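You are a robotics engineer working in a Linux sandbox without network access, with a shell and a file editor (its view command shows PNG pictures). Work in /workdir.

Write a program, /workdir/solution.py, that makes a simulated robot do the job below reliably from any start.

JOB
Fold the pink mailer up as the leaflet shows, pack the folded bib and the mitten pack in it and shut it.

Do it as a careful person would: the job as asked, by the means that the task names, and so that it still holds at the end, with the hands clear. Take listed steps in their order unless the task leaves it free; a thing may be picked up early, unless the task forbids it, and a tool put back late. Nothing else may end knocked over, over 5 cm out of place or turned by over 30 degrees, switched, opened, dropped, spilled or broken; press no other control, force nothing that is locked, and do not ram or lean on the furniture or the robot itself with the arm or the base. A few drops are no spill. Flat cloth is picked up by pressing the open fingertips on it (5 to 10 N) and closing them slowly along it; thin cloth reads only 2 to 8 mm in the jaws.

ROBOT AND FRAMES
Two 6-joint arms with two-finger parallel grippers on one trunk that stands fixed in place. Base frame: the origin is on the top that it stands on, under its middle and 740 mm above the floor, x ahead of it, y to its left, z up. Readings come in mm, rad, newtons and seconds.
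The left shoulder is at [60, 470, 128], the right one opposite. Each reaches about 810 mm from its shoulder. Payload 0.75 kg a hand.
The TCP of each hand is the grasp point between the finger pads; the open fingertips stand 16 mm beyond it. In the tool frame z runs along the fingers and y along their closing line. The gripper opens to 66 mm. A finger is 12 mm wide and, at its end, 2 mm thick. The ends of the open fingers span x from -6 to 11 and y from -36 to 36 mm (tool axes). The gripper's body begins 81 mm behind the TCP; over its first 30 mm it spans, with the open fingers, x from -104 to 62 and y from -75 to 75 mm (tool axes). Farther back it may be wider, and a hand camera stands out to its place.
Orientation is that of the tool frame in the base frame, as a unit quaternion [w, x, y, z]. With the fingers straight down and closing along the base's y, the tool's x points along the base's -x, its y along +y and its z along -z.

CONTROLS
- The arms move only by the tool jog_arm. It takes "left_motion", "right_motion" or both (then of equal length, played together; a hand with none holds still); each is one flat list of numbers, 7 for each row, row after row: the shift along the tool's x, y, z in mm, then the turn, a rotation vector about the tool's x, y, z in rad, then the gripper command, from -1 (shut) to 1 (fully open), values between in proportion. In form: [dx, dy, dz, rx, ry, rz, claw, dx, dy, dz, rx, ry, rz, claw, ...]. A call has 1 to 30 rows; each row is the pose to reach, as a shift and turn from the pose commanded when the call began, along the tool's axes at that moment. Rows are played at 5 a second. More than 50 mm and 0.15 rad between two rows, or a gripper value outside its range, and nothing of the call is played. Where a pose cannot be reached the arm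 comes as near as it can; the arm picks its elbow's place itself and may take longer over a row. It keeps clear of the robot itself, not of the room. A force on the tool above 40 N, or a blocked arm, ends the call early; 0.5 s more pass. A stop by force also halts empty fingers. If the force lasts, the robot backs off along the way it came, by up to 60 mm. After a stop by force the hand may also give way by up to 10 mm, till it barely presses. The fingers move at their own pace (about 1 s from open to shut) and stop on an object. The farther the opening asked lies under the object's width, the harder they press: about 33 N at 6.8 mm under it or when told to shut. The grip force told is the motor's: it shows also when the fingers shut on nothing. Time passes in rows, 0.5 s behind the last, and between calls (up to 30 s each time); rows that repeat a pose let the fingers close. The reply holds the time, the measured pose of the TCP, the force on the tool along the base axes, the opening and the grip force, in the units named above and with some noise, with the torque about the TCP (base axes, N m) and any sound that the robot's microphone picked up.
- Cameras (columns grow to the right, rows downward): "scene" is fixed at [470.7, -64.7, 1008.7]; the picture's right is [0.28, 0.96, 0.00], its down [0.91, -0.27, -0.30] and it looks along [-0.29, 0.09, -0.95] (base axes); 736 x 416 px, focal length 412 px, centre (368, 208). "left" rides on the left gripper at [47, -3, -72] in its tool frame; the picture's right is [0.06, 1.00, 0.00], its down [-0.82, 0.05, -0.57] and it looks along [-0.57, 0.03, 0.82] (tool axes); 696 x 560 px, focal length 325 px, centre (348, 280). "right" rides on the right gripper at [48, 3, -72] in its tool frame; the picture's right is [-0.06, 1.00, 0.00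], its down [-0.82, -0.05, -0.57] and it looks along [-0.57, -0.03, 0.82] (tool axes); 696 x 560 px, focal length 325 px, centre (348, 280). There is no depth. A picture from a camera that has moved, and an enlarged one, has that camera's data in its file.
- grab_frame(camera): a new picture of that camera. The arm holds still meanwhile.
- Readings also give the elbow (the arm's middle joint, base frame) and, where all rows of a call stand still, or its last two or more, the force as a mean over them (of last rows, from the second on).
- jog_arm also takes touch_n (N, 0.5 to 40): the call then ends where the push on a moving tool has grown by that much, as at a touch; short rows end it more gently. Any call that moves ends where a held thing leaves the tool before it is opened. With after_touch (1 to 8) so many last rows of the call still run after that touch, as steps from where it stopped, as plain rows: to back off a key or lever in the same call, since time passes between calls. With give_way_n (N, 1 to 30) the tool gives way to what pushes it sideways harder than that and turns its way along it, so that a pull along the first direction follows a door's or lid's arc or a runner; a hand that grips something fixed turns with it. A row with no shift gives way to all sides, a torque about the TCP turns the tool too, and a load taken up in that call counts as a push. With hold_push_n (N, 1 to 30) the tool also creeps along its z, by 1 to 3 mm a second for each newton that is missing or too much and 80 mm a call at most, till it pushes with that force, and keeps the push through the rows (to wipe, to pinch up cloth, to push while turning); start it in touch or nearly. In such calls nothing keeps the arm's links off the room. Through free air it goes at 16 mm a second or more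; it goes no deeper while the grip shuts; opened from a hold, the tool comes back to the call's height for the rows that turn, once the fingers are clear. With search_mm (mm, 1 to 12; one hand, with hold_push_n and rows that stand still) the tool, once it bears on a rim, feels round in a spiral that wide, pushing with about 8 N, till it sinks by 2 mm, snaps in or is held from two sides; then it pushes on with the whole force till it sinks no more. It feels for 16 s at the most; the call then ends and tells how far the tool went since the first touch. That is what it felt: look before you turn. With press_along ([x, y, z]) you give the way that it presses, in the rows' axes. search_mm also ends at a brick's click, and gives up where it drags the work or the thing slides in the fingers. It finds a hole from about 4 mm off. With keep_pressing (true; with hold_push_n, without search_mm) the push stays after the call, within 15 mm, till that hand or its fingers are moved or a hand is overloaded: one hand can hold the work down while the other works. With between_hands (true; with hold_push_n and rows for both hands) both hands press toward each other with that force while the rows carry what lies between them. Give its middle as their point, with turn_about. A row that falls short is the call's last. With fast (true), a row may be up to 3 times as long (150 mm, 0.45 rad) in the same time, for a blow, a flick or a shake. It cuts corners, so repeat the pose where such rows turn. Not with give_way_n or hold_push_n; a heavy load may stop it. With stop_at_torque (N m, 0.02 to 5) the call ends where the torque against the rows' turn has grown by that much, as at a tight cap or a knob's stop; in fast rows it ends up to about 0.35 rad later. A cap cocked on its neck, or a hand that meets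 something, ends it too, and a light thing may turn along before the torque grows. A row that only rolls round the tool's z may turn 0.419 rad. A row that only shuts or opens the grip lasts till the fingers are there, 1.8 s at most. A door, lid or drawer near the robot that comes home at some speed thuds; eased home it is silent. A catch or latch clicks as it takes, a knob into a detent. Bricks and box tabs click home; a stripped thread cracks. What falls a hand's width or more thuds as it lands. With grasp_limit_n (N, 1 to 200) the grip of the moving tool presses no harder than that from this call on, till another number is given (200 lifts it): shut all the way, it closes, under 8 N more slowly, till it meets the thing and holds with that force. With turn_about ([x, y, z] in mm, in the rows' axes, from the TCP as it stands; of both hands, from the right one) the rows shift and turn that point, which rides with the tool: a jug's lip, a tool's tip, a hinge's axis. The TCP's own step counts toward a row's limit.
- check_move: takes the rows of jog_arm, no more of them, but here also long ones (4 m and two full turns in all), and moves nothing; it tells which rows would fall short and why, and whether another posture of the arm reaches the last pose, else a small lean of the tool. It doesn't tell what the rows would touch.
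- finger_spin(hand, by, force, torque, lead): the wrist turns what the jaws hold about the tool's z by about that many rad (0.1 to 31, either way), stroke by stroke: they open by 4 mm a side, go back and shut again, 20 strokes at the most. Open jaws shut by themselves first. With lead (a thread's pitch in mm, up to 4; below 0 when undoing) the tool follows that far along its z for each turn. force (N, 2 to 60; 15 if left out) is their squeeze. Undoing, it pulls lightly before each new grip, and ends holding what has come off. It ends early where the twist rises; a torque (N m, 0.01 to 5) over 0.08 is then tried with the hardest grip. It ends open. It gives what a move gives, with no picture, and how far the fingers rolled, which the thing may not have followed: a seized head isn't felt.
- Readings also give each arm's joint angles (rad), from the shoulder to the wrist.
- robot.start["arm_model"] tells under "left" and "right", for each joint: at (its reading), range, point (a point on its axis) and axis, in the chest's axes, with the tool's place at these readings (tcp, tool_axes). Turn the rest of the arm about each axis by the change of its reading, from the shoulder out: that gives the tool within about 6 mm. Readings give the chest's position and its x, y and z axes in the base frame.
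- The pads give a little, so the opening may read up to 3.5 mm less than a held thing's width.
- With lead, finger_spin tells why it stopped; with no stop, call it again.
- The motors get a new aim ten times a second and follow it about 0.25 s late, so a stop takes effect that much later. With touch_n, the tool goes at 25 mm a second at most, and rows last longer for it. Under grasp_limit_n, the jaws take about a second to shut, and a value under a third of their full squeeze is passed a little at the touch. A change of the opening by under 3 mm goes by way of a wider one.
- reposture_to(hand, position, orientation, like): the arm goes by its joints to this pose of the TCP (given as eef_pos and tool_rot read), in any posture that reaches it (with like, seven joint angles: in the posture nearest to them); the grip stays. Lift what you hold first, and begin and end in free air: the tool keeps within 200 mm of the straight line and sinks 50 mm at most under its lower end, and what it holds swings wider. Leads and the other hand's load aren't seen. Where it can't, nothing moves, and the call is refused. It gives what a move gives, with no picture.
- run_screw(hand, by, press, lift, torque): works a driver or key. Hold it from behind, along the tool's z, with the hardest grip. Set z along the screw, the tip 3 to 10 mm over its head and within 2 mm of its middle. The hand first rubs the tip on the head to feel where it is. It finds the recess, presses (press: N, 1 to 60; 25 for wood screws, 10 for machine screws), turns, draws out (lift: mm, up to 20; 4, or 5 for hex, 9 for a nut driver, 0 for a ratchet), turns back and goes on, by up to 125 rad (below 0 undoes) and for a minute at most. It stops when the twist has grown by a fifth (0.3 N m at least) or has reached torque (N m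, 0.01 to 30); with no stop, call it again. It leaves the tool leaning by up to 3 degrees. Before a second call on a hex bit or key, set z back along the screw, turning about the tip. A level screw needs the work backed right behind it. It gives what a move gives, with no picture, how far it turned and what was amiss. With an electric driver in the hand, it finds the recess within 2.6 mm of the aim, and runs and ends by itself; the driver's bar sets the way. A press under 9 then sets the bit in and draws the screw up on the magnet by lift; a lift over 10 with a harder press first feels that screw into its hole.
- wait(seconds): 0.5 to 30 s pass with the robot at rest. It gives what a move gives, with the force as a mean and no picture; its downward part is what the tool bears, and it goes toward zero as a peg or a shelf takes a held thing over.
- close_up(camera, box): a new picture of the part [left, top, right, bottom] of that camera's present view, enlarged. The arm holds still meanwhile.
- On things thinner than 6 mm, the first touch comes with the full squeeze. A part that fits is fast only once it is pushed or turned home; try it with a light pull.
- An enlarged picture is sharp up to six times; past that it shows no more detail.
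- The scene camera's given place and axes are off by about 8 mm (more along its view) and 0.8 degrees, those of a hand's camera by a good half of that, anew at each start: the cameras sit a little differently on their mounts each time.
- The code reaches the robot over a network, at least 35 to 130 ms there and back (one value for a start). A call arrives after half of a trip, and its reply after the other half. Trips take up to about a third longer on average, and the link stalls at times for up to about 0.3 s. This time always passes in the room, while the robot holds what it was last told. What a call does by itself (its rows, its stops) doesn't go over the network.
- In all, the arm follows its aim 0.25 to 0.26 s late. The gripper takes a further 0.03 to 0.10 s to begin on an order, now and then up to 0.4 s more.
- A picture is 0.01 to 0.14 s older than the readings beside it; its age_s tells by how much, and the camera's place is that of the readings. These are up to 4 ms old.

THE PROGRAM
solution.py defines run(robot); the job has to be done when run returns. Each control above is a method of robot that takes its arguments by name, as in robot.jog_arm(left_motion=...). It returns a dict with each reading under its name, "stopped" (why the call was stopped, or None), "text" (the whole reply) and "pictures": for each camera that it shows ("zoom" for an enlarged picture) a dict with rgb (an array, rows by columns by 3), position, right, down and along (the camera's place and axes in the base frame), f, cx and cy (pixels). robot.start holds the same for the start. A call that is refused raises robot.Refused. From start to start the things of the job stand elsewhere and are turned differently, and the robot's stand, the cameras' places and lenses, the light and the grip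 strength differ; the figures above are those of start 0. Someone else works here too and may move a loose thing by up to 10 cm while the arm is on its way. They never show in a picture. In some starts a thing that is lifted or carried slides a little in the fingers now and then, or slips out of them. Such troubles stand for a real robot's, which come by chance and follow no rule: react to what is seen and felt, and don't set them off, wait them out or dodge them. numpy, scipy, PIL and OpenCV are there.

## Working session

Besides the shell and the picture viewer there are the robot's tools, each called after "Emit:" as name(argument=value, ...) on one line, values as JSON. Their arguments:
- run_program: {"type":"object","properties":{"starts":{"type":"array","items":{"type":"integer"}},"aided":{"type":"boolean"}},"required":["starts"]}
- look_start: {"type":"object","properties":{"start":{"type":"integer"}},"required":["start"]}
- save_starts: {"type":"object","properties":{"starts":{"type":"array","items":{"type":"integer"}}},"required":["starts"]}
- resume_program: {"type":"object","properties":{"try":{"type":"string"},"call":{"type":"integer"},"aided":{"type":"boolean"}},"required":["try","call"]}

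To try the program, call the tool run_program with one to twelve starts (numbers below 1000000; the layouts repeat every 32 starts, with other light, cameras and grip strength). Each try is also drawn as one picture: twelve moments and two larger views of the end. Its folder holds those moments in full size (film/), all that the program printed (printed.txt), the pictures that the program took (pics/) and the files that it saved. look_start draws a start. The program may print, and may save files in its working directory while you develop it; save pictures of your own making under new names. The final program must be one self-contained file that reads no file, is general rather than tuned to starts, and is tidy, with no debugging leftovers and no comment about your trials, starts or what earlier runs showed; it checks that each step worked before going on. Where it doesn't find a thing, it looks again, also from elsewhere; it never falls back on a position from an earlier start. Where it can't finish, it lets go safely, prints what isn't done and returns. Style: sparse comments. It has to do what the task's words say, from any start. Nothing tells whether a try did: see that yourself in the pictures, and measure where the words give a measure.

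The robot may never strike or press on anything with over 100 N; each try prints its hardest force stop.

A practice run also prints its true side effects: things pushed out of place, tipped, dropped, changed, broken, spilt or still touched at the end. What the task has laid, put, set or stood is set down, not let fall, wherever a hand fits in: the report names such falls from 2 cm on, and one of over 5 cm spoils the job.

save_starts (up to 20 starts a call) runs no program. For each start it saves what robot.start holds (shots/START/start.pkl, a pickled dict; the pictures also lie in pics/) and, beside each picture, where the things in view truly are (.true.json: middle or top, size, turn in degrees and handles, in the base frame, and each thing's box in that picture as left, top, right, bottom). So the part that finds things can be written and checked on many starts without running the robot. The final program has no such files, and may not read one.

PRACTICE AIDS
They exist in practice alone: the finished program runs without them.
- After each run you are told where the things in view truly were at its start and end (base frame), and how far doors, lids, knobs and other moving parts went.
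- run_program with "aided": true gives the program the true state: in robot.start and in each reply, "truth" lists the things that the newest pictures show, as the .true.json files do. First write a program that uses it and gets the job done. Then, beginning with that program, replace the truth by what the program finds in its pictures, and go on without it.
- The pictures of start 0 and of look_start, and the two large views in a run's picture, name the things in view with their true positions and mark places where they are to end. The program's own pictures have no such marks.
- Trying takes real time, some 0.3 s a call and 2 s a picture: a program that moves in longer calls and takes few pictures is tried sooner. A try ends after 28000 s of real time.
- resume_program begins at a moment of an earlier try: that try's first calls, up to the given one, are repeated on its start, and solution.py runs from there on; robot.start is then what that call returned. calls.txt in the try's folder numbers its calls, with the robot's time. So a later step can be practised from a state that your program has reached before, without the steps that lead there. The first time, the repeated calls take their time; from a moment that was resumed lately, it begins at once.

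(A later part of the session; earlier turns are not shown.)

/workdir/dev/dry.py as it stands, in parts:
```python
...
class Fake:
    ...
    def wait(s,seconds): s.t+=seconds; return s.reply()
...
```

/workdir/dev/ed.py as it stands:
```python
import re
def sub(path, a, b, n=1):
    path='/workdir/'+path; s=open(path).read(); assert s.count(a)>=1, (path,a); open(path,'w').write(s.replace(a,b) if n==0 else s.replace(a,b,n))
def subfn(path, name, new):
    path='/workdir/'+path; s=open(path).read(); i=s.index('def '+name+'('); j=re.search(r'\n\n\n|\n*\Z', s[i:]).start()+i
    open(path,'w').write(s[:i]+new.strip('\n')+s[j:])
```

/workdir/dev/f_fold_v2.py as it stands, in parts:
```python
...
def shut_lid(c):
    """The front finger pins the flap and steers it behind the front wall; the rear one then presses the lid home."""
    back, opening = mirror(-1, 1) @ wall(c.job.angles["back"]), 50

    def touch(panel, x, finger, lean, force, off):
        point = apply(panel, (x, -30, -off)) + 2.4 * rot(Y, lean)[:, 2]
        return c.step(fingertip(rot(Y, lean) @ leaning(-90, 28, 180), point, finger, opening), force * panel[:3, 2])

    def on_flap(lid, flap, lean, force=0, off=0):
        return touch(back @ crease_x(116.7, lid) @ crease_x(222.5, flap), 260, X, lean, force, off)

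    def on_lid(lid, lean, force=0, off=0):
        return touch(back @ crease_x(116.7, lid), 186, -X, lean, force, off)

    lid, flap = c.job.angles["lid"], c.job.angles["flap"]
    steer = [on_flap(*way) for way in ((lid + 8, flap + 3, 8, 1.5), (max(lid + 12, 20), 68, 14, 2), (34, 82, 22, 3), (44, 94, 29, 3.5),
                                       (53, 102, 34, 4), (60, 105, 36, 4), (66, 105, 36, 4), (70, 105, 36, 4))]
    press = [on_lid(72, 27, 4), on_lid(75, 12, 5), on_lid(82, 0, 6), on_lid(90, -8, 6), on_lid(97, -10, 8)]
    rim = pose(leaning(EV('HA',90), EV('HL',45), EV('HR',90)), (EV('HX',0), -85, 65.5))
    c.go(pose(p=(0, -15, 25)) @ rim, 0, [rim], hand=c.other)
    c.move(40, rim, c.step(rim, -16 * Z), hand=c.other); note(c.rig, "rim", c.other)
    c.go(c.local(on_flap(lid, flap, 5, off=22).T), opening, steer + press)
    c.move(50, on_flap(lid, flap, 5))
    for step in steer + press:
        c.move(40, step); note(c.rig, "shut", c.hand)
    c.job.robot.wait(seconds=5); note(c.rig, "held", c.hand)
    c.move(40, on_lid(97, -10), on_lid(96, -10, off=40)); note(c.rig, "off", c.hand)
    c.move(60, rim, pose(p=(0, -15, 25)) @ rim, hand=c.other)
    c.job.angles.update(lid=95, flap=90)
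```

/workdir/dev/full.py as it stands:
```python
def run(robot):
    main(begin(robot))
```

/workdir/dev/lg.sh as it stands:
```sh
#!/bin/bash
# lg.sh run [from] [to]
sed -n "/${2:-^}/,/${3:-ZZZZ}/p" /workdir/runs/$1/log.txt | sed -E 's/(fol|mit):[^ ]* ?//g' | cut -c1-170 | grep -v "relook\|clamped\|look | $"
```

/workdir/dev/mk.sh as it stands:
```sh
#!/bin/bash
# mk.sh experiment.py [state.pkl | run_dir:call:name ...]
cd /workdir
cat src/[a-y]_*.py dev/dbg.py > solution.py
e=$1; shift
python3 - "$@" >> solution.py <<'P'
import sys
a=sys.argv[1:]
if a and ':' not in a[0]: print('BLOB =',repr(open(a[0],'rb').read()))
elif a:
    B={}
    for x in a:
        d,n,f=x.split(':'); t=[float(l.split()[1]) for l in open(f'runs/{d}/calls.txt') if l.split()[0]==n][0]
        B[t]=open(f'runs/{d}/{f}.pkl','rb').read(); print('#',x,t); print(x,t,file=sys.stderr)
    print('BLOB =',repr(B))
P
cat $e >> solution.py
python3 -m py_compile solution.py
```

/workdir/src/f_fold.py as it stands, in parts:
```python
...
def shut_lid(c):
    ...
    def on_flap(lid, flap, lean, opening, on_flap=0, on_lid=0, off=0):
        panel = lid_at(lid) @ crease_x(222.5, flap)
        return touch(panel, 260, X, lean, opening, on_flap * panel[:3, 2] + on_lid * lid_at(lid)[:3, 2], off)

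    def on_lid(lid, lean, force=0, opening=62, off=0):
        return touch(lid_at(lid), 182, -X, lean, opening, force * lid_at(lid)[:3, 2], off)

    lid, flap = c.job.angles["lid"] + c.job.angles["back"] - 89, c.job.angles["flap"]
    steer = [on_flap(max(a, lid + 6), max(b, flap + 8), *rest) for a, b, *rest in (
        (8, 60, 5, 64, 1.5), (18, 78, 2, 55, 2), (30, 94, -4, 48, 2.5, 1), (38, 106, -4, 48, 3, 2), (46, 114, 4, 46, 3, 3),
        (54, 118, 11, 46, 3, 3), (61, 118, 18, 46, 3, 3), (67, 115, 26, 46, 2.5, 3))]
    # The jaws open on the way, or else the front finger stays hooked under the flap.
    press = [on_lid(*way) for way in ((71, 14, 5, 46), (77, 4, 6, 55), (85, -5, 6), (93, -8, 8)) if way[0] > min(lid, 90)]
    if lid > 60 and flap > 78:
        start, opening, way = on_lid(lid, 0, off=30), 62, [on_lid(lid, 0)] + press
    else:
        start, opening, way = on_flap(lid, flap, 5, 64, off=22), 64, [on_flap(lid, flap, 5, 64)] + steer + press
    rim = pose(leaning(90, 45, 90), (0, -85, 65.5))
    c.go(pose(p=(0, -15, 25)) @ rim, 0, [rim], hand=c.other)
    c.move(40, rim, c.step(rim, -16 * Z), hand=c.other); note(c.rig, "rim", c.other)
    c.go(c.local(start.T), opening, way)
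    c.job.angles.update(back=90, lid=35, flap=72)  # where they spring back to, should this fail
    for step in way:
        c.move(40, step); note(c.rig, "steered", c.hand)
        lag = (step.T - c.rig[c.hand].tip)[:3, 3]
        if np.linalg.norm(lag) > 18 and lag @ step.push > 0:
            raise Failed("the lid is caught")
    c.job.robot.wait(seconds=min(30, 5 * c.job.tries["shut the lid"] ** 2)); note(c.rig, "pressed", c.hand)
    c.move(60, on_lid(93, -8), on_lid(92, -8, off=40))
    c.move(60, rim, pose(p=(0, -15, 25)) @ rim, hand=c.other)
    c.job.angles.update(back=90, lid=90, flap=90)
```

```bash
cd /workdir; for r in 072_start207 072_start213 072_start216 072_start219 066_start100 066_start101 066_start110; do echo "--- $r"; head -1 runs/$r/log.txt; dev/lg.sh $r "== shut the lid" | head -26; done
```

```text
--- 072_start207
start 15 {'rb': True, 'lean': (7, 0), 'squeeze': 0}
== shut the lid (1) call 403 t=1089
#408 rim l 0,85,66 e 1,-1,0 P 0,0,-16 F15/3 | B231,17,2
#411 steered r -70,30,200 e -1,1,1 P 0,0,0 F15/3 | Rback_ear=91 Rinner=94 back=84 lid=2 tuck_flap=56
#412 steered r -40,30,188 e -2,-1,-1 P 1,0,-1 F14/6 | back=86 lid=10 tuck_flap=68
#413 steered r -15,30,167 e -3,-1,-3 P 0,0,-2 F14/4 w55 | back=90 lid=12 tuck_flap=90
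#414 steered r 4,30,138 e -1,1,1 P 0,0,-3 F15/7 w48 | back=91 lid=22 tuck_flap=102
#415 steered r 7,30,120 e -1,1,0 P -1,0,-3 F14/6 w48 | lid=32 tuck_flap=113
#416 steered r 11,30,108 e -1,0,-1 P -1,0,-3 F14/7 w44 | lid=42 tuck_flap=124
#417 steered r 14,30,98 e -3,0,0 P -1,0,-3 F14/5 w45 | lid=48 tuck_flap=128
#418 steered r 17,30,89 e -4,0,0 P -1,0,-3 F15/10 w47 | lid=54
#419 steered r 22,30,82 e -7,1,-1 P -1,0,-3 F15/11 w40 | B232,17,2 lid=63 tuck_flap=135
#420 steered r 29,30,84 e 2,-1,-1 P 2,0,-5 F15/9 w46 | lid=70 tuck_flap=105
#421 steered r 36,30,81 e 0,-2,-3 P 1,0,-6 F14/9 w55 | lid=77 tuck_flap=101
#422 steered r 41,30,77 e -1,-3,-3 P 1,0,-6 F15/7 w62 | front=89 lid=85 tuck_flap=94
#423 steered r 41,30,70 e -2,-3,0 P 0,0,-8 F14/8 w62 | lid=91 tuck_flap=88
#424 pressed r 41,30,70 e -2,-3,0 P 0,0,-8 F14/8 w62 | 
   >> pressed {'lid': 91.3, 'back': 91.2, 'front': 89.1, 'tuck_flap': 88.3, 'Llid_wing': 94.0, 'Rlid_wing': 90.9} 232,17,2
#432 look x1 233,18,6 ag0.99 lid=89 flap=98 | B232,16,2 Rback_ear=90 tuck_flap=89
#434 look x1 232,20,6 ag0.97 lid=91 flap=98 ERR -0.8,3.9,-0.3 | 
#435 gap 0.0 | 
   >> gap {'lid': 90.9, 'back': 91.2, 'front': 89.1, 'tuck_flap': 88.7, 'Llid_wing': 94.0, 'Rlid_wing': 90.9} 232,16,2
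The mailer is packed and shut.
   >> later {'lid': 90.9, 'back': 91.2, 'front': 89.1, 'tuck_flap': 88.7, 'Llid_wing': 94.0, 'Rlid_wing': 90.9} 232,16,2
--- 072_start213
start 21 {'rb': True, 'lean': (7, 0), 'squeeze': 0}
== shut the lid (1) call 407 t=1108
#412 rim l 0,85,66 e 1,-2,1 P 0,0,-16 F14/2 | B226,23,2
#415 steered r -72,30,200 e -1,0,1 P 0,0,0 F13/3 | lid=2
#416 steered r -40,30,189 e 0,-1,-1 P 1,0,-1 F12/7 | back=88 lid=9 tuck_flap=67
#417 steered r -15,30,167 e -1,-2,0 P 0,0,-2 F13/5 w55 | back=91 lid=13 tuck_flap=84
#418 steered r 4,30,138 e -1,0,1 P 0,0,-3 F13/7 w48 | lid=22 tuck_flap=101
#419 steered r 7,30,120 e 0,0,1 P -1,0,-3 F14/7 w48 | lid=33 tuck_flap=110
#420 steered r 11,30,108 e -1,0,-1 P -1,0,-3 F13/5 w48 | lid=42 tuck_flap=118
#421 steered r 14,30,98 e -1,0,1 P -1,0,-3 F13/5 w47 | lid=48 tuck_flap=123
#422 steered r 17,30,89 e -2,0,0 P -1,0,-3 F13/7 w48 | lid=55 tuck_flap=125
#423 steered r 22,30,82 e -6,0,-1 P -1,0,-3 F14/7 w45 | lid=62 tuck_flap=129
#424 steered r 29,30,84 e 2,-3,-1 P 2,0,-5 F14/9 w44 | lid=70 tuck_flap=104
#425 steered r 36,30,81 e 0,-4,-3 P 1,0,-6 F14/6 w55 | lid=77 tuck_flap=100
#426 steered r 41,30,77 e -2,-4,-2 P 1,0,-6 F13/6 w62 | lid=84 tuck_flap=95
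#427 steered r 41,30,70 e -3,-4,0 P 0,0,-8 F14/8 w62 | front=89 lid=91 tuck_flap=88
#428 pressed r 41,30,70 e -3,-4,0 P 0,0,-8 F14/8 w62 | 
   >> pressed {'lid': 91.3, 'back': 91.2, 'front': 89.1, 'tuck_flap': 88.3, 'Llid_wing': 93.0, 'Rlid_wing': 91.9} 226,23,2
#436 look x1 232,22,6 ag0.99 lid=88 flap=98 | 
#438 look x1 232,25,7 ag0.98 lid=89 flap=98 | 
#439 gap 0.0 | 
   >> gap {'lid': 91.2, 'back': 91.2, 'front': 89.1, 'tuck_flap': 88.4, 'Llid_wing': 92.9, 'Rlid_wing': 91.9} 226,23,2
The mailer is packed and shut.
   >> later {'lid': 91.2, 'back': 91.2, 'front': 89.1, 'tuck_flap': 88.4, 'Llid_wing': 92.9, 'Rlid_wing': 91.9} 226,23,2
--- 072_start216
start 24 {'rb': True, 'lean': (7, 0), 'squeeze': 0}
== shut the lid (1) call 421 t=1111
#426 rim l 0,85,66 e 0,0,-1 P 0,0,-16 F15/1 | B230,24,2 Rback_ear=91
#429 steered r -73,30,201 e -1,1,-1 P 0,0,0 F15/2 | B230,23,2 lid=2 tuck_flap=56
#430 steered r -40,30,189 e -1,-1,-2 P 1,0,-1 F15/7 | back=85 lid=10 tuck_flap=68
#431 steered r -15,30,167 e 0,0,-2 P 0,0,-2 F16/4 w55 | back=91 lid=12 tuck_flap=86
#432 steered r 4,30,138 e 0,0,1 P 0,0,-3 F15/6 w49 | lid=23 tuck_flap=99
#433 steered r 7,30,120 e 1,0,3 P -1,0,-3 F14/9 w49 | lid=33 tuck_flap=106
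#434 steered r 11,30,108 e 3,0,2 P -1,0,-3 F15/6 w47 | lid=43 tuck_flap=112
   STOP stopped in row 3 (right hand): the held thing left the tool; the commanded pose is now the measured one
#436 steered r 14,30,98 e 1,0,-1 P -1,0,-3 F10/6 w46 | Rback_ear=90 Rinner=95 lid=53 tuck_flap=120
#437 steered r 17,30,89 e -1,0,-3 P -1,0,-3 F8/5 w46 | B228,24,2 6° lid=60 tuck_flap=123
#438 steered r 22,30,82 e -3,-1,-4 P -1,0,-3 F9/7 w46 | lid=67 tuck_flap=122
#439 steered r 29,30,84 e -1,-2,-3 P 2,0,-5 F8/8 w46 | lid=71 tuck_flap=104
#440 steered r 36,30,81 e -2,-3,-6 P 1,0,-6 F8/8 w56 | lid=79 tuck_flap=99
#441 steered r 41,30,77 e -4,-3,-5 P 1,0,-6 F9/7 w62 | front=89 lid=87 tuck_flap=93
#442 steered r 41,30,70 e -5,-3,-1 P 0,0,-8 F9/8 w62 | lid=91 tuck_flap=88
#443 pressed r 41,30,70 e -5,-3,-1 P 0,0,-8 F9/8 w62 | 
   >> pressed {'lid': 91.3, 'back': 91.2, 'front': 89.1, 'tuck_flap': 88.3, 'Llid_wing': 91.3, 'Rlid_wing': 93.6} 228,24,2
#453 look x1 232,23,6 ag0.99 lid=90 flap=96 | B229,24,2
#455 look x1 231,25,5 ag0.97 lid=90 flap=96 ERR 0.6,3.4,-0.4 | 
#456 gap 0.0 | 
   >> gap {'lid': 91.3, 'back': 91.2, 'front': 89.1, 'tuck_flap': 88.3, 'Llid_wing': 91.3, 'Rlid_wing': 93.6} 229,24,2
The mailer is packed and shut.
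   >> later {'lid': 91.3, 'back': 91.2, 'front': 89.1, 'tuck_flap': 88.3, 'Llid_wing': 91.3, 'Rlid_wing': 93.6} 229,24,2
--- 072_start219
start 27 {'rb': True, 'lean': (7, 0), 'squeeze': 0}
== shut the lid (1) call 403 t=1091
#408 rim l 0,85,66 e 0,-1,0 P 0,0,-16 F17/2 | B237,23,2 Rback_ear=91 back=84
#411 steered r -70,30,199 e -1,1,2 P 0,0,0 F15/3 | B238,22,2 lid=2
#412 steered r -39,30,187 e -1,0,-2 P 0,0,-1 F15/8 | back=86 lid=11 tuck_flap=68
#413 steered r -15,30,167 e -1,0,-1 P 0,0,-2 F16/5 w55 | back=90 lid=13 tuck_flap=83
#414 steered r 4,30,138 e -1,0,0 P 0,0,-3 F15/5 w48 | back=91 lid=24 tuck_flap=99
#415 steered r 7,30,120 e 0,0,2 P -1,0,-3 F15/7 w48 | lid=33 tuck_flap=108
#416 steered r 11,30,108 e 0,-1,0 P -1,0,-3 F15/5 w49 | lid=41 tuck_flap=115
   STOP stopped in row 1 (right hand): the held thing left the tool; the commanded pose is now the measured one
#418 steered r 14,30,98 e -1,0,-1 P -1,0,-3 F15/4 w49 | Rback_ear=90 lid=49 tuck_flap=122
#419 steered r 17,30,89 e -4,-1,-2 P -1,0,-3 F14/8 w44 | B238,23,2 lid=58 tuck_flap=130
#420 steered r 22,30,82 e -6,0,-4 P -1,0,-3 F16/4 w44 | lid=66 tuck_flap=129
#421 steered r 29,30,84 e 0,-1,-4 P 2,0,-5 F15/7 w47 | lid=71 tuck_flap=104
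#422 steered r 36,30,81 e -2,-3,-6 P 1,0,-6 F14/7 w55 | lid=80 tuck_flap=99
#423 steered r 41,30,77 e -4,-3,-5 P 1,0,-6 F15/6 w62 | front=89 lid=86 tuck_flap=93
#424 steered r 41,30,70 e -5,-4,-1 P 0,0,-8 F15/9 w62 | lid=91 tuck_flap=88
#425 pressed r 41,30,70 e -5,-4,-1 P 0,0,-8 F15/9 w62 | 
   >> pressed {'lid': 91.3, 'back': 91.2, 'front': 89.1, 'tuck_flap': 88.3, 'Llid_wing': 91.8, 'Rlid_wing': 93.5} 238,23,2
#435 look x1 231,22,7 ag0.98 lid=91 flap=92 | B238,25,2
#437 look x1 231,27,7 ag0.97 lid=92 flap=92 ERR -1.5,2.7,0.8 | 
#438 gap 0.0 | 
   >> gap {'lid': 91.2, 'back': 91.2, 'front': 89.1, 'tuck_flap': 88.4, 'Llid_wing': 91.8, 'Rlid_wing': 93.5} 238,25,2
The mailer is packed and shut.
   >> later {'lid': 91.2, 'back': 91.2, 'front': 89.1, 'tuck_flap': 88.4, 'Llid_wing': 91.8, 'Rlid_wing': 93.5} 238,25,2
--- 066_start100
== find the mailer (1) call 0 t=0
== shut the lid (1) call 395 t=1073
#400 rim l 0,85,66 e 1,-1,0 P 0,0,-16 F16/2 | B237,23,2 6° Rback_ear=91
#403 steered r -73,30,199 e -2,1,0 P 0,0,0 F14/3 | back=84 lid=1
#404 steered r -39,30,187 e -1,0,-2 P 0,0,-1 F15/7 | back=86 lid=11 tuck_flap=69
#405 steered r -15,30,167 e -2,0,-1 P 0,0,-2 F15/3 w55 | back=91 lid=12 tuck_flap=86
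#406 steered r 4,30,138 e -2,0,-2 P 0,0,-3 F15/7 w48 | lid=23 tuck_flap=104
#407 steered r 7,30,120 e -1,0,2 P -1,0,-3 F15/6 w48 | lid=32 tuck_flap=111
#408 steered r 11,30,108 e -2,0,0 P -1,0,-3 F16/7 w46 | lid=40 tuck_flap=122
#409 steered r 14,30,98 e -2,0,1 P -1,0,-3 F15/8 w45 | lid=48 tuck_flap=125
#410 steered r 17,30,89 e -6,0,-1 P -1,0,-3 F15/8 w38 | lid=58 tuck_flap=138
#411 steered r 22,30,82 e -6,0,-4 P -1,0,-3 F15/9 w46 | lid=64 tuck_flap=129
#412 steered r 29,30,84 e 3,-3,-3 P 2,0,-5 F15/6 w47 | lid=72 tuck_flap=104
#413 steered r 36,30,81 e 0,-4,-5 P 1,0,-6 F14/7 w55 | lid=79 tuck_flap=99
#414 steered r 41,30,77 e -2,-4,-4 P 1,0,-6 F16/5 w62 | front=89 lid=86 tuck_flap=94
#415 steered r 41,30,70 e -3,-4,0 P 0,0,-8 F14/9 w62 | lid=91 tuck_flap=88
#416 pressed r 41,30,70 e -3,-4,0 P 0,0,-8 F15/7 w62 | 
#423 look x1 233,23,6 ag0.99 lid=89 flap=105 | B237,22,2 Rback_ear=90
#425 look x1 233,26,7 ag0.98 lid=92 flap=105 ERR 0.4,3.8,0.6 !flap105/88 | 
The mailer is packed and shut.
--- 066_start101
== find the mailer (1) call 0 t=0
== shut the lid (1) call 435 t=1115
#440 rim l 0,85,66 e 0,-1,0 P 0,0,-16 F15/2 | B237,25,2 Rback_ear=91
#443 steered r -72,30,200 e 0,0,0 P 0,0,0 F15/2 | B238,25,2 back=84 lid=1
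#444 steered r -40,30,188 e 0,0,-1 P 0,0,-1 F15/7 | back=86 lid=10 tuck_flap=67
#445 steered r -15,30,167 e -2,0,-2 P 0,0,-2 F14/4 w55 | back=90 lid=11 tuck_flap=87
#446 steered r 4,30,138 e -3,0,0 P 0,0,-3 F15/6 w48 | back=91 lid=21 tuck_flap=103
#447 steered r 7,30,120 e 0,0,2 P -1,0,-3 F15/7 w48 | lid=32 tuck_flap=109
#448 steered r 11,30,108 e 1,0,2 P -1,0,-3 F15/5 w44 | lid=42 tuck_flap=118
#449 steered r 14,30,98 e 0,0,1 P -1,0,-3 F15/8 w44 | lid=49 tuck_flap=124
#450 steered r 17,30,89 e -2,0,1 P -1,0,-3 F15/5 w48 | lid=54
#451 steered r 22,30,82 e -4,0,-1 P -1,0,-3 F15/8 w44 | lid=63 tuck_flap=127
#452 steered r 29,30,84 e 1,-2,-1 P 2,0,-5 F14/6 w45 | lid=69 tuck_flap=104
#453 steered r 36,30,81 e 0,-3,-4 P 1,0,-6 F15/8 w55 | lid=77 tuck_flap=100
#454 steered r 41,30,77 e -2,-3,-3 P 1,0,-6 F15/7 w62 | front=89 lid=85 tuck_flap=94
#455 steered r 41,30,70 e -3,-3,-1 P 0,0,-8 F14/9 w62 | lid=91 tuck_flap=88
#456 pressed r 41,30,70 e -3,-3,0 P 0,0,-8 F14/8 w62 | 
#463 look x1 232,22,7 ag0.99 lid=90 flap=95 | B238,23,2 Rback_ear=90
#465 look x1 230,25,7 ag0.98 lid=91 flap=95 ERR -1.9,2.6,0.4 | 
The mailer is packed and shut.
--- 066_start110
== find the mailer (1) call 0 t=0
== shut the lid (1) call 404 t=1109
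#409 rim l 0,85,66 e 1,-1,0 P 0,0,-16 F15/2 | B232,20,2 Rback_ear=91 Rinner=95
#412 steered r -69,30,200 e 0,1,0 P 0,0,0 F14/3 | lid=1
#413 steered r -40,30,189 e 0,0,-2 P 1,0,-1 F14/7 | back=88 lid=8 tuck_flap=66
#414 steered r -15,30,167 e -2,1,-1 P 0,0,-2 F15/4 w55 | back=91 lid=12 tuck_flap=86
#415 steered r 4,30,138 e -2,1,0 P 0,0,-3 F15/6 w49 | lid=22 tuck_flap=102
#416 steered r 7,30,120 e -2,0,-1 P -1,0,-3 F15/5 w50 | lid=31 tuck_flap=113
#417 steered r 11,30,108 e -2,0,-1 P -1,0,-3 F16/4 w46 | lid=41 tuck_flap=122
#418 steered r 14,30,98 e -1,0,1 P -1,0,-3 F14/7 w46 | lid=48 tuck_flap=123
#419 steered r 17,30,89 e -1,0,2 P -1,0,-3 F14/6 w46 | lid=55
#420 steered r 22,30,82 e -2,0,-1 P -1,0,-3 F14/8 w46 | lid=63
#421 steered r 29,30,84 e 1,-1,-4 P 2,0,-5 F13/8 w46 | lid=72 tuck_flap=104
#422 steered r 36,30,81 e 2,-4,-5 P 1,0,-6 F13/6 w55 | lid=79 tuck_flap=99
#423 steered r 41,30,77 e -1,-4,-5 P 1,0,-6 F14/7 w62 | front=89 lid=86 tuck_flap=93
#424 steered r 41,30,70 e -1,-5,-1 P 0,0,-8 F14/7 w62 | lid=91 tuck_flap=88
#425 pressed r 41,30,70 e -1,-5,-1 P 0,0,-8 F14/7 w62 | 
#432 look x1 233,20,6 ag0.99 lid=84 flap=94 | B232,18,2 Rback_ear=90
#434 look x1 233,21,6 ag0.98 lid=96 flap=94 ERR 0.3,3.1,-0.1 | 
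The mailer is packed and shut.
```

```bash
cd /workdir; python3 - <<'P'
import sys; sys.path.insert(0,'dev')
from ed import sub
p='src/f_fold.py'
sub(p,'''        (8, 60, 5, 64, 1.5), (18, 78, 2, 55, 2), (30, 94, -4, 48, 2.5, 1), (38, 106, -4, 48, 3, 2), (46, 114, 4, 46, 3, 3),
        (54, 118, 11, 46, 3, 3), (61, 118, 18, 46, 3, 3), (67, 115, 26, 46, 2.5, 3))]''',
'''        (8, 60, 5, 64, 1.5), (18, 78, 2, 55, 2), (30, 94, -4, 47, 2.5, 1), (38, 105, -4, 47, 3, 2), (46, 111, 4, 47, 3, 3),
        (54, 114, 11, 47, 3, 3), (61, 114, 18, 47, 2.7, 3), (67, 109, 24, 47, 2, 3))]''')
sub(p,'((71, 14, 5, 46),','((71, 14, 5, 47),')
sub(p,'c.job.robot.wait(seconds=min(30, 5 * c.job.tries["shut the lid"] ** 2))','c.job.robot.wait(seconds=5)')
sub(p,'''    steer = [on_flap(max(a''','''    # The flap is bent no more than it takes to pass the rim: its spring against the front wall holds the lid down.
    steer = [on_flap(max(a''')
P
for r in 072_start212 072_start214; do echo "--- $r"; head -1 runs/$r/log.txt; dev/lg.sh $r "== shut the lid" | sed -n 9,26p; done
dev/mk.sh dev/full.py runs/051_start10/fold_front.pkl; V=1 K=swing,j,pole,hand/,table timeout 500 python3 dev/dry3.py "[0]" 2>&1 | tail -25
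```

```text
--- 072_start212
start 20 {'rb': True, 'lean': (7, 0), 'squeeze': 16}
#417 steered r 14,30,98 e -1,0,0 P -1,0,-3 F16/6 w49 | lid=47 tuck_flap=122
#418 squeezed r 14,30,98 e -10,1,5 P -1,0,-3 F17/14 w25 | B227,20,2 lid=46 tuck_flap=153
#420 opened r 14,30,98 e -3,1,2 P -1,0,-3 F16/4 w46 | 7° lid=44 tuck_flap=126
#421 steered r 17,30,89 e -4,1,1 P -1,0,-3 F15/6 w46 | lid=52 tuck_flap=127
#422 steered r 22,30,82 e -6,2,0 P -1,0,-3 F16/7 w47 | front=90 lid=60 tuck_flap=128
#423 steered r 29,30,84 e 0,-1,-3 P 2,0,-5 F16/8 w47 | lid=70 tuck_flap=107
#424 steered r 36,30,81 e -1,-2,-5 P 1,0,-6 F15/8 w55 | lid=78 tuck_flap=100
#425 steered r 41,30,77 e -3,-3,-2 P 1,0,-6 F16/5 w62 | lid=84 tuck_flap=99
#426 steered r 41,30,70 e -3,-3,-1 P 0,0,-8 F16/7 w62 | Rback_ear=90 front=89 lid=91 tuck_flap=92
#427 pressed r 41,30,70 e -3,-3,-1 P 0,0,-8 F16/7 w62 | tuck_flap=91
   >> pressed {'lid': 91.3, 'back': 91.2, 'front': 89.2, 'tuck_flap': 91.4, 'Llid_wing': 94.3, 'Rlid_wing': 93.9} 227,20,2
#435 look x1 233,23,7 ag0.98 lid=91 flap=95 | B227,19,2 tuck_flap=90
#437 look x1 231,27,7 ag0.97 lid=94 flap=95 ERR 0.1,4.7,-0.5 | 
#438 gap 0.0 | 
   >> gap {'lid': 90.7, 'back': 91.2, 'front': 89.2, 'tuck_flap': 89.8, 'Llid_wing': 94.3, 'Rlid_wing': 93.9} 227,19,2
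The mailer is packed and shut.
   >> later {'lid': 90.7, 'back': 91.2, 'front': 89.2, 'tuck_flap': 89.8, 'Llid_wing': 94.3, 'Rlid_wing': 93.9} 227,19,2
--- 072_start214
start 22 {'rb': True, 'lean': (7, 0), 'squeeze': 28}
#426 steered r 14,30,98 e 3,0,2 P -1,0,-3 F15/5 w46 | lid=51 tuck_flap=118
#427 squeezed r 14,30,98 e -3,0,1 P -1,0,-3 F14/8 w31 | lid=53 tuck_flap=145
#429 opened r 14,30,98 e -3,0,2 P -1,0,-3 F15/2 w46 | lid=47 tuck_flap=125
#430 steered r 17,30,89 e -2,0,3 P -1,0,-3 F16/7 w46 | lid=54 tuck_flap=124
#431 steered r 22,30,82 e -3,0,-1 P -1,0,-3 F15/8 w46 | lid=63 tuck_flap=123
#432 steered r 29,30,84 e -3,0,-4 P 2,0,-5 F15/7 w47 | lid=71 tuck_flap=110
#433 steered r 36,30,81 e -4,-2,-4 P 1,0,-6 F13/6 w56 | lid=78 tuck_flap=101
#434 steered r 41,30,77 e -5,-2,-3 P 1,0,-6 F15/6 w62 | front=89 lid=85 tuck_flap=94
#435 steered r 41,30,70 e -5,-2,0 P 0,0,-8 F14/8 w62 | lid=91 tuck_flap=88
#436 pressed r 41,30,70 e -5,-2,0 P 0,0,-8 F14/8 w62 | 
   >> pressed {'lid': 91.3, 'back': 91.2, 'front': 89.1, 'tuck_flap': 88.3, 'Llid_wing': 93.6, 'Rlid_wing': 93.6} 226,20,2
#444 look x1 233,19,6 ag0.99 lid=90 flap=98 | B226,19,2 Rback_ear=90 lid=83 tuck_flap=96
#446 look x1 233,21,6 ag0.98 lid=84 flap=98 ERR 0.9,2.9,-0.2 | 
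#447 gap 8.0 | 
   >> gap {'lid': 83.0, 'back': 91.2, 'front': 89.1, 'tuck_flap': 95.9, 'Llid_wing': 93.6, 'Rlid_wing': 93.6} 226,19,2
== shut the lid (2) call 449 t=1194
#454 rim l 0,85,66 e 1,-1,0 P 0,0,-16 F17/2 | B227,17,2
#456 steered r 41,30,75 e -1,0,1 P 0,0,0 F16/3 w62 | 
    ~~~~~~~~~^^^^^
  File "/workdir/solution.py", line 1786, in main
    work(job)
    ~~~~^^^^^
  File "/workdir/solution.py", line 1774, in work
    while to_do := [step for step in steps(job) if not step[1]]:
                                     ~~~~~^^^^^
  File "/workdir/solution.py", line 1769, in steps
    yield "shut the lid", a["lid"] + a["back"] > 173 and a["flap"] > 78 and not job.ajar, shut, [], 5
                                                                                ^^^^^^^^
AttributeError: 'Job' object has no attribute 'ajar'

shut the lid: matmul: Input operand 1 does not have enough dimensions (has 0, gufunc core with signature (n?,k
move the packs aside 1
raise the front wall 1
raise the back wall 1
fold in the ears 1
fold in the ears 2
lock the left side 1
lock the right side 1
pack the bib 1
pack the mitten pack 1
crease the flap and the left wing 1
crease the flap and the right wing 1
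shut the lid 1
```

```bash
cd /workdir; grep -n "view" dev/dry3.py | head; dev/mk.sh dev/full.py
```

```text
10:Fake.reply=reply; g['Job'].view=lambda s,*a:(None,None); g['look']=lambda *a,**k:0
```

Emit:
run_program(starts=[303,304,305,306,307,311,313,314,316,317,318,319], aided=true)

```text
start 303: the program ran to its end; ended at 1066 s after 439 calls; force stops 0; side effects: none; picture: runs/073_start303/film.png
truly, at the start (base frame, mm): pink mailer middle [172.0, 69.0, 2.0], turned 121.0 degrees; folded bib middle [103.0, -304.0, 9.0], turned -60.0 degrees; pink mailer inside top [169.0, 66.0, 3.0], turned 121.0 degrees; mitten pack middle [287.0, 310.0, 9.0], turned -11.0 degrees; pink mailer left front ear middle [300.0, 18.0, 2.0], turned to -0.0 degrees (shut 90.0, open 0.0); pink mailer left outer wall middle [234.0, -34.0, 2.0], turned to -0.0 degrees (shut 90.0, open 0.0); pink mailer left wall top middle [252.0, -64.0, 2.0], turned to 0.0 degrees (shut 90.0, open 0.0); pink mailer left inner wall middle [270.0, -94.0, 2.0], turned to 0.0 degrees (shut 90.0, open 0.0); pink mailer left back ear middle [156.0, -68.0, 2.0], turned to 0.0 degrees (shut 90.0, open 0.0); pink mailer front wall middle [245.0, 112.0, 2.0], turned to 0.0 degrees (shut 90.0, open 0.0); pink mailer back wall middle [99.0, 25.0, 2.0], turned to -0.0 degrees (shut 90.0, open 0.0); pink mailer left lid wing middle [78.0, -105.0, 2.0], turned to 0.0 degrees (shut 90.0, open 0.0); pink mailer right front ear middle [189.0, 205.0, 2.0], turned to -0.0 degrees (shut 90.0, open 0.0); pink mailer lid middle [27.0, -19.0, 2.0], turned to -0.0 degrees (shut 90.0, open 0.0); pink mailer right outer wall middle [111.0, 172.0, 2.0], turned to -0.0 degrees (shut 90.0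, open 0.0); pink mailer right back ear middle [44.0, 119.0, 2.0], turned to 0.0 degrees (shut 90.0, open 0.0)
truly, at the end (base frame, mm): pink mailer middle [231.0, 21.0, 2.0], turned 97.0 degrees; folded bib middle [223.0, 19.0, 12.0], turned -83.0 degrees; pink mailer inside top [227.0, 21.0, 3.0], turned 97.0 degrees; mitten pack middle [222.0, 22.0, 29.0], turned -82.0 degrees; pink mailer right wall top middle [221.0, 106.0, 65.0], turned to 85.1 degrees (shut 90.0, open 0.0); pink mailer right front ear middle [252.0, 109.0, 32.0], turned to 89.5 degrees (shut 90.0, open 0.0); pink mailer right outer wall middle [221.0, 109.0, 33.0], turned to 89.6 degrees (shut 90.0, open 0.0); pink mailer right inner wall middle [222.0, 102.0, 34.0], turned to 94.2 degrees (shut 90.0, open 0.0); pink mailer right lid wing middle [221.0, 97.0, 39.0], turned to 92.8 degrees (shut 90.0, open 0.0); pink mailer left wall top middle [241.0, -63.0, 65.0], turned to 83.0 degrees (shut 90.0, open 0.0); pink mailer left outer wall middle [241.0, -67.0, 33.0], turned to 89.6 degrees (shut 90.0, open 0.0); pink mailer left front ear middle [271.0, -60.0, 32.0], turned to 89.5 degrees (shut 90.0, open 0.0); pink mailer left inner wall middle [240.0, -59.0, 34.0], turned to 96.3 degrees (shut 90.0, open 0.0); pink mailer left back ear middle [211.0, -67.0, 31.0], turned to 89.5 degrees (shut 90.0, open 0.0); pink mailer left lid wing middle [238.0, -53.0, 39.0], turned to 95.4 degrees (shut 90.0, open 0.0); pink mailer lid middle [231.0, 21.0, 62.0], turned to 91.3 degrees (shut 90.0, open 0.0)
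truly, parts that move: pink mailer left front ear turns from 90 (shut) to 0 (open) degrees: -0 at the start, -24.1 to 161.8 on the way, 89.5 at the end; pink mailer left outer wall turns from 90 (shut) to 0 (open) degrees: -0 at the start, -0 to 90.5 on the way, 89.6 at the end; pink mailer left wall top turns from 90 (shut) to 0 (open) degrees: 0 at the start, 0 to 83.4 on the way, 83 at the end; pink mailer left inner wall turns from 90 (shut) to 0 (open) degrees: 0 at the start, -0.1 to 109.3 on the way, 96.3 at the end; pink mailer left back ear turns from 90 (shut) to 0 (open) degrees: 0 at the start, -33.8 to 161.8 on the way, 89.5 at the end; pink mailer front wall turns from 90 (shut) to 0 (open) degrees: 0 at the start, 0 to 147.1 on the way, 89.1 at the end; pink mailer back wall turns from 90 (shut) to 0 (open) degrees: -0 at the start, -1.8 to 149.5 on the way, 91.2 at the end; pink mailer left lid wing turns from 90 (shut) to 0 (open) degrees: 0 at the start, 0 to 162.4 on the way, 95.4 at the end

start 304: the program ran to its end; ended at 1039 s after 430 calls; force stops 0; side effects: none; picture: runs/073_start304/film.png
truly, at the start (base frame, mm): pink mailer middle [171.0, -91.0, 2.0], turned 75.0 degrees; folded bib middle [251.0, -381.0, 9.0], turned -84.0 degrees; pink mailer inside top [168.0, -90.0, 3.0], turned 75.0 degrees; mitten pack middle [306.0, 248.0, 9.0], turned -78.0 degrees; pink mailer right front ear middle [281.0, -8.0, 2.0], turned to -0.0 degrees (shut 90.0, open 0.0); pink mailer right wall top middle [212.0, 58.0, 2.0], turned to 0.0 degrees (shut 90.0, open 0.0); pink mailer right inner wall middle [221.0, 91.0, 2.0], turned to 0.0 degrees (shut 90.0, open 0.0); pink mailer right outer wall middle [203.0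, 25.0, 2.0], turned to -0.0 degrees (shut 90.0, open 0.0); pink mailer front wall middle [254.0, -113.0, 2.0], turned to 0.0 degrees (shut 90.0, open 0.0); pink mailer right back ear middle [119.0, 36.0, 2.0], turned to 0.0 degrees (shut 90.0, open 0.0); pink mailer left front ear middle [224.0, -218.0, 2.0], turned to -0.0 degrees (shut 90.0, open 0.0); pink mailer back wall middle [89.0, -69.0, 2.0], turned to -0.0 degrees (shut 90.0, open 0.0); pink mailer left outer wall middle [140.0, -207.0, 2.0], turned to -0.0 degrees (shut 90.0, open 0.0); pink mailer right lid wing middle [34.0, 50.0, 2.0], turned to 0.0 degrees (shut 90.0, open 0.0); pink mailer left wall top middle [131.0, -241.0, 2.0], turned to 0.0 degrees (shut 90.0, open 0.0); pink mailer lid middle [8.0, -47.0, 2.0], turned to -0.0 degrees (shut 90.0, open 0.0)
truly, at the end (base frame, mm): pink mailer middle [233.0, 20.0, 2.0], turned 98.0 degrees; folded bib middle [223.0, 15.0, 12.0], turned -83.0 degrees; pink mailer inside top [229.0, 19.0, 3.0], turned 98.0 degrees; mitten pack middle [222.0, 19.0, 29.0], turned -81.0 degrees; pink mailer right wall top middle [222.0, 104.0, 65.0], turned to 84.9 degrees (shut 90.0, open 0.0); pink mailer right front ear middle [252.0, 108.0, 32.0], turned to 89.5 degrees (shut 90.0, open 0.0); pink mailer right outer wall middle [221.0, 108.0, 33.0], turned to 89.6 degrees (shut 90.0, open 0.0); pink mailer right inner wall middle [222.0, 101.0, 34.0], turned to 94.4 degrees (shut 90.0, open 0.0); pink mailer right lid wing middle [222.0, 95.0, 39.0], turned to 93.7 degrees (shut 90.0, open 0.0); pink mailer left wall top middle [245.0, -65.0, 65.0], turned to 83.4 degrees (shut 90.0, open 0.0); pink mailer left outer wall middle [245.0, -68.0, 33.0], turned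 to 89.6 degrees (shut 90.0, open 0.0); pink mailer left front ear middle [275.0, -60.0, 32.0], turned to 89.5 degrees (shut 90.0, open 0.0); pink mailer left back ear middle [216.0, -68.0, 31.0], turned to 89.5 degrees (shut 90.0, open 0.0); pink mailer left inner wall middle [244.0, -61.0, 34.0], turned to 95.9 degrees (shut 90.0, open 0.0); pink mailer left lid wing middle [243.0, -55.0, 39.0], turned to 93.6 degrees (shut 90.0, open 0.0); pink mailer lid middle [233.0, 20.0, 62.0], turned to 91.3 degrees (shut 90.0, open 0.0)
truly, parts that move: pink mailer right front ear turns from 90 (shut) to 0 (open) degrees: -0 at the start, -18.3 to 160.1 on the way, 89.5 at the end; pink mailer right wall top turns from 90 (shut) to 0 (open) degrees: 0 at the start, -0.2 to 85.3 on the way, 84.9 at the end; pink mailer right inner wall turns from 90 (shut) to 0 (open) degrees: 0 at the start, -0.2 to 109.3 on the way, 94.4 at the end; pink mailer right outer wall turns from 90 (shut) to 0 (open) degrees: -0 at the start, -0 to 90.4 on the way, 89.6 at the end; pink mailer front wall turns from 90 (shut) to 0 (open) degrees: 0 at the start, 0 to 144.8 on the way, 89.1 at the end; pink mailer right back ear turns from 90 (shut) to 0 (open) degrees: 0 at the start, -27.9 to 161.7 on the way, 89.5 at the end; pink mailer left front ear turns from 90 (shut) to 0 (open) degrees: -0 at the start, -25.8 to 164 on the way, 89.5 at the end; pink mailer back wall turns from 90 (shut) to 0 (open) degrees: -0 at the start, -1.2 to 148.2 on the way, 91.2 at the end

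start 305: the program ran to its end; ended at 1085 s after 443 calls; force stops 0; side effects: none; picture: runs/073_start305/film.png
truly, at the start (base frame, mm): pink mailer middle [217.0, 59.0, 2.0], turned 88.0 degrees; folded bib middle [209.0, -383.0, 9.0], turned 91.0 degrees; mitten pack middle [93.0, 306.0, 9.0], turned -24.0 degrees; pink mailer left front ear middle [297.0, -52.0, 2.0], turned to -0.0 degrees (shut 90.0, open 0.0); pink mailer right front ear middle [304.0, 165.0, 2.0], turned to -0.0 degrees (shut 90.0, open 0.0); pink mailer left wall top middle [211.0, -95.0, 2.0], turned to 0.0 degrees (shut 90.0, open 0.0); pink mailer left outer wall middle [212.0, -61.0, 2.0], turned to -0.0 degrees (shut 90.0, open 0.0); pink mailer left inner wall middle [210.0, -130.0, 2.0], turned to 0.0 degrees (shut 90.0, open 0.0); pink mailer front wall middle [302.0, 56.0, 2.0], turned to 0.0 degrees (shut 90.0, open 0.0); pink mailer right outer wall middle [221.0, 179.0, 2.0], turned to -0.0 degrees (shut 90.0, open 0.0); pink mailer right inner wall middle [223.0, 248.0, 2.0], turned to 0.0 degrees (shut 90.0, open 0.0); pink mailer left back ear middle [129.0, -46.0, 2.0], turned to 0.0 degrees (shut 90.0, open 0.0); pink mailer back wall middle [131.0, 62.0, 2.0], turned to -0.0 degrees (shut 90.0, open 0.0); pink mailer left lid wing middle [44.0, -35.0, 2.0], turned to 0.0 degrees (shut 90.0, open 0.0); pink mailer lid middle [47.0, 65.0, 2.0], turned to -0.0 degrees (shut 90.0, open 0.0)
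truly, at the end (base frame, mm): pink mailer middle [235.0, 18.0, 2.0], turned 97.0 degrees; folded bib middle [225.0, 16.0, 12.0], turned 96.0 degrees; pink mailer inside top [231.0, 17.0, 3.0], turned 97.0 degrees; mitten pack middle [225.0, 19.0, 29.0], turned -83.0 degrees; pink mailer right wall top middle [226.0, 103.0, 65.0], turned to 84.5 degrees (shut 90.0, open 0.0); pink mailer right front ear middle [256.0, 106.0, 32.0], turned to 89.6 degrees (shut 90.0, open 0.0); pink mailer right outer wall middle [225.0, 106.0, 33.0], turned to 89.6 degrees (shut 90.0, open 0.0); pink mailer right inner wall middle [226.0, 99.0, 34.0], turned to 94.9 degrees (shut 90.0, open 0.0); pink mailer right lid wing middle [225.0, 94.0, 39.0], turned to 91.3 degrees (shut 90.0, open 0.0); pink mailer left wall top middle [245.0, -67.0, 65.0], turned to 83.5 degrees (shut 90.0, open 0.0); pink mailer left outer wall middle [246.0, -70.0, 33.0], turned to 89.6 degrees (shut 90.0, open 0.0); pink mailer left inner wall middle [245.0, -63.0, 34.0], turned to 95.8 degrees (shut 90.0, open 0.0); pink mailer left back ear middle [216.0, -70.0, 31.0], turned to 89.5 degrees (shut 90.0, open 0.0); pink mailer left lid wing middle [243.0, -58.0, 39.0], turned to 91.5 degrees (shut 90.0, open 0.0); pink mailer lid middle [235.0, 18.0, 62.0], turned to 91.3 degrees (shut 90.0, open 0.0); pink mailer front wall middle [289.0, 24.0, 33.0], turned to 89.1 degrees (shut 90.0, open 0.0)
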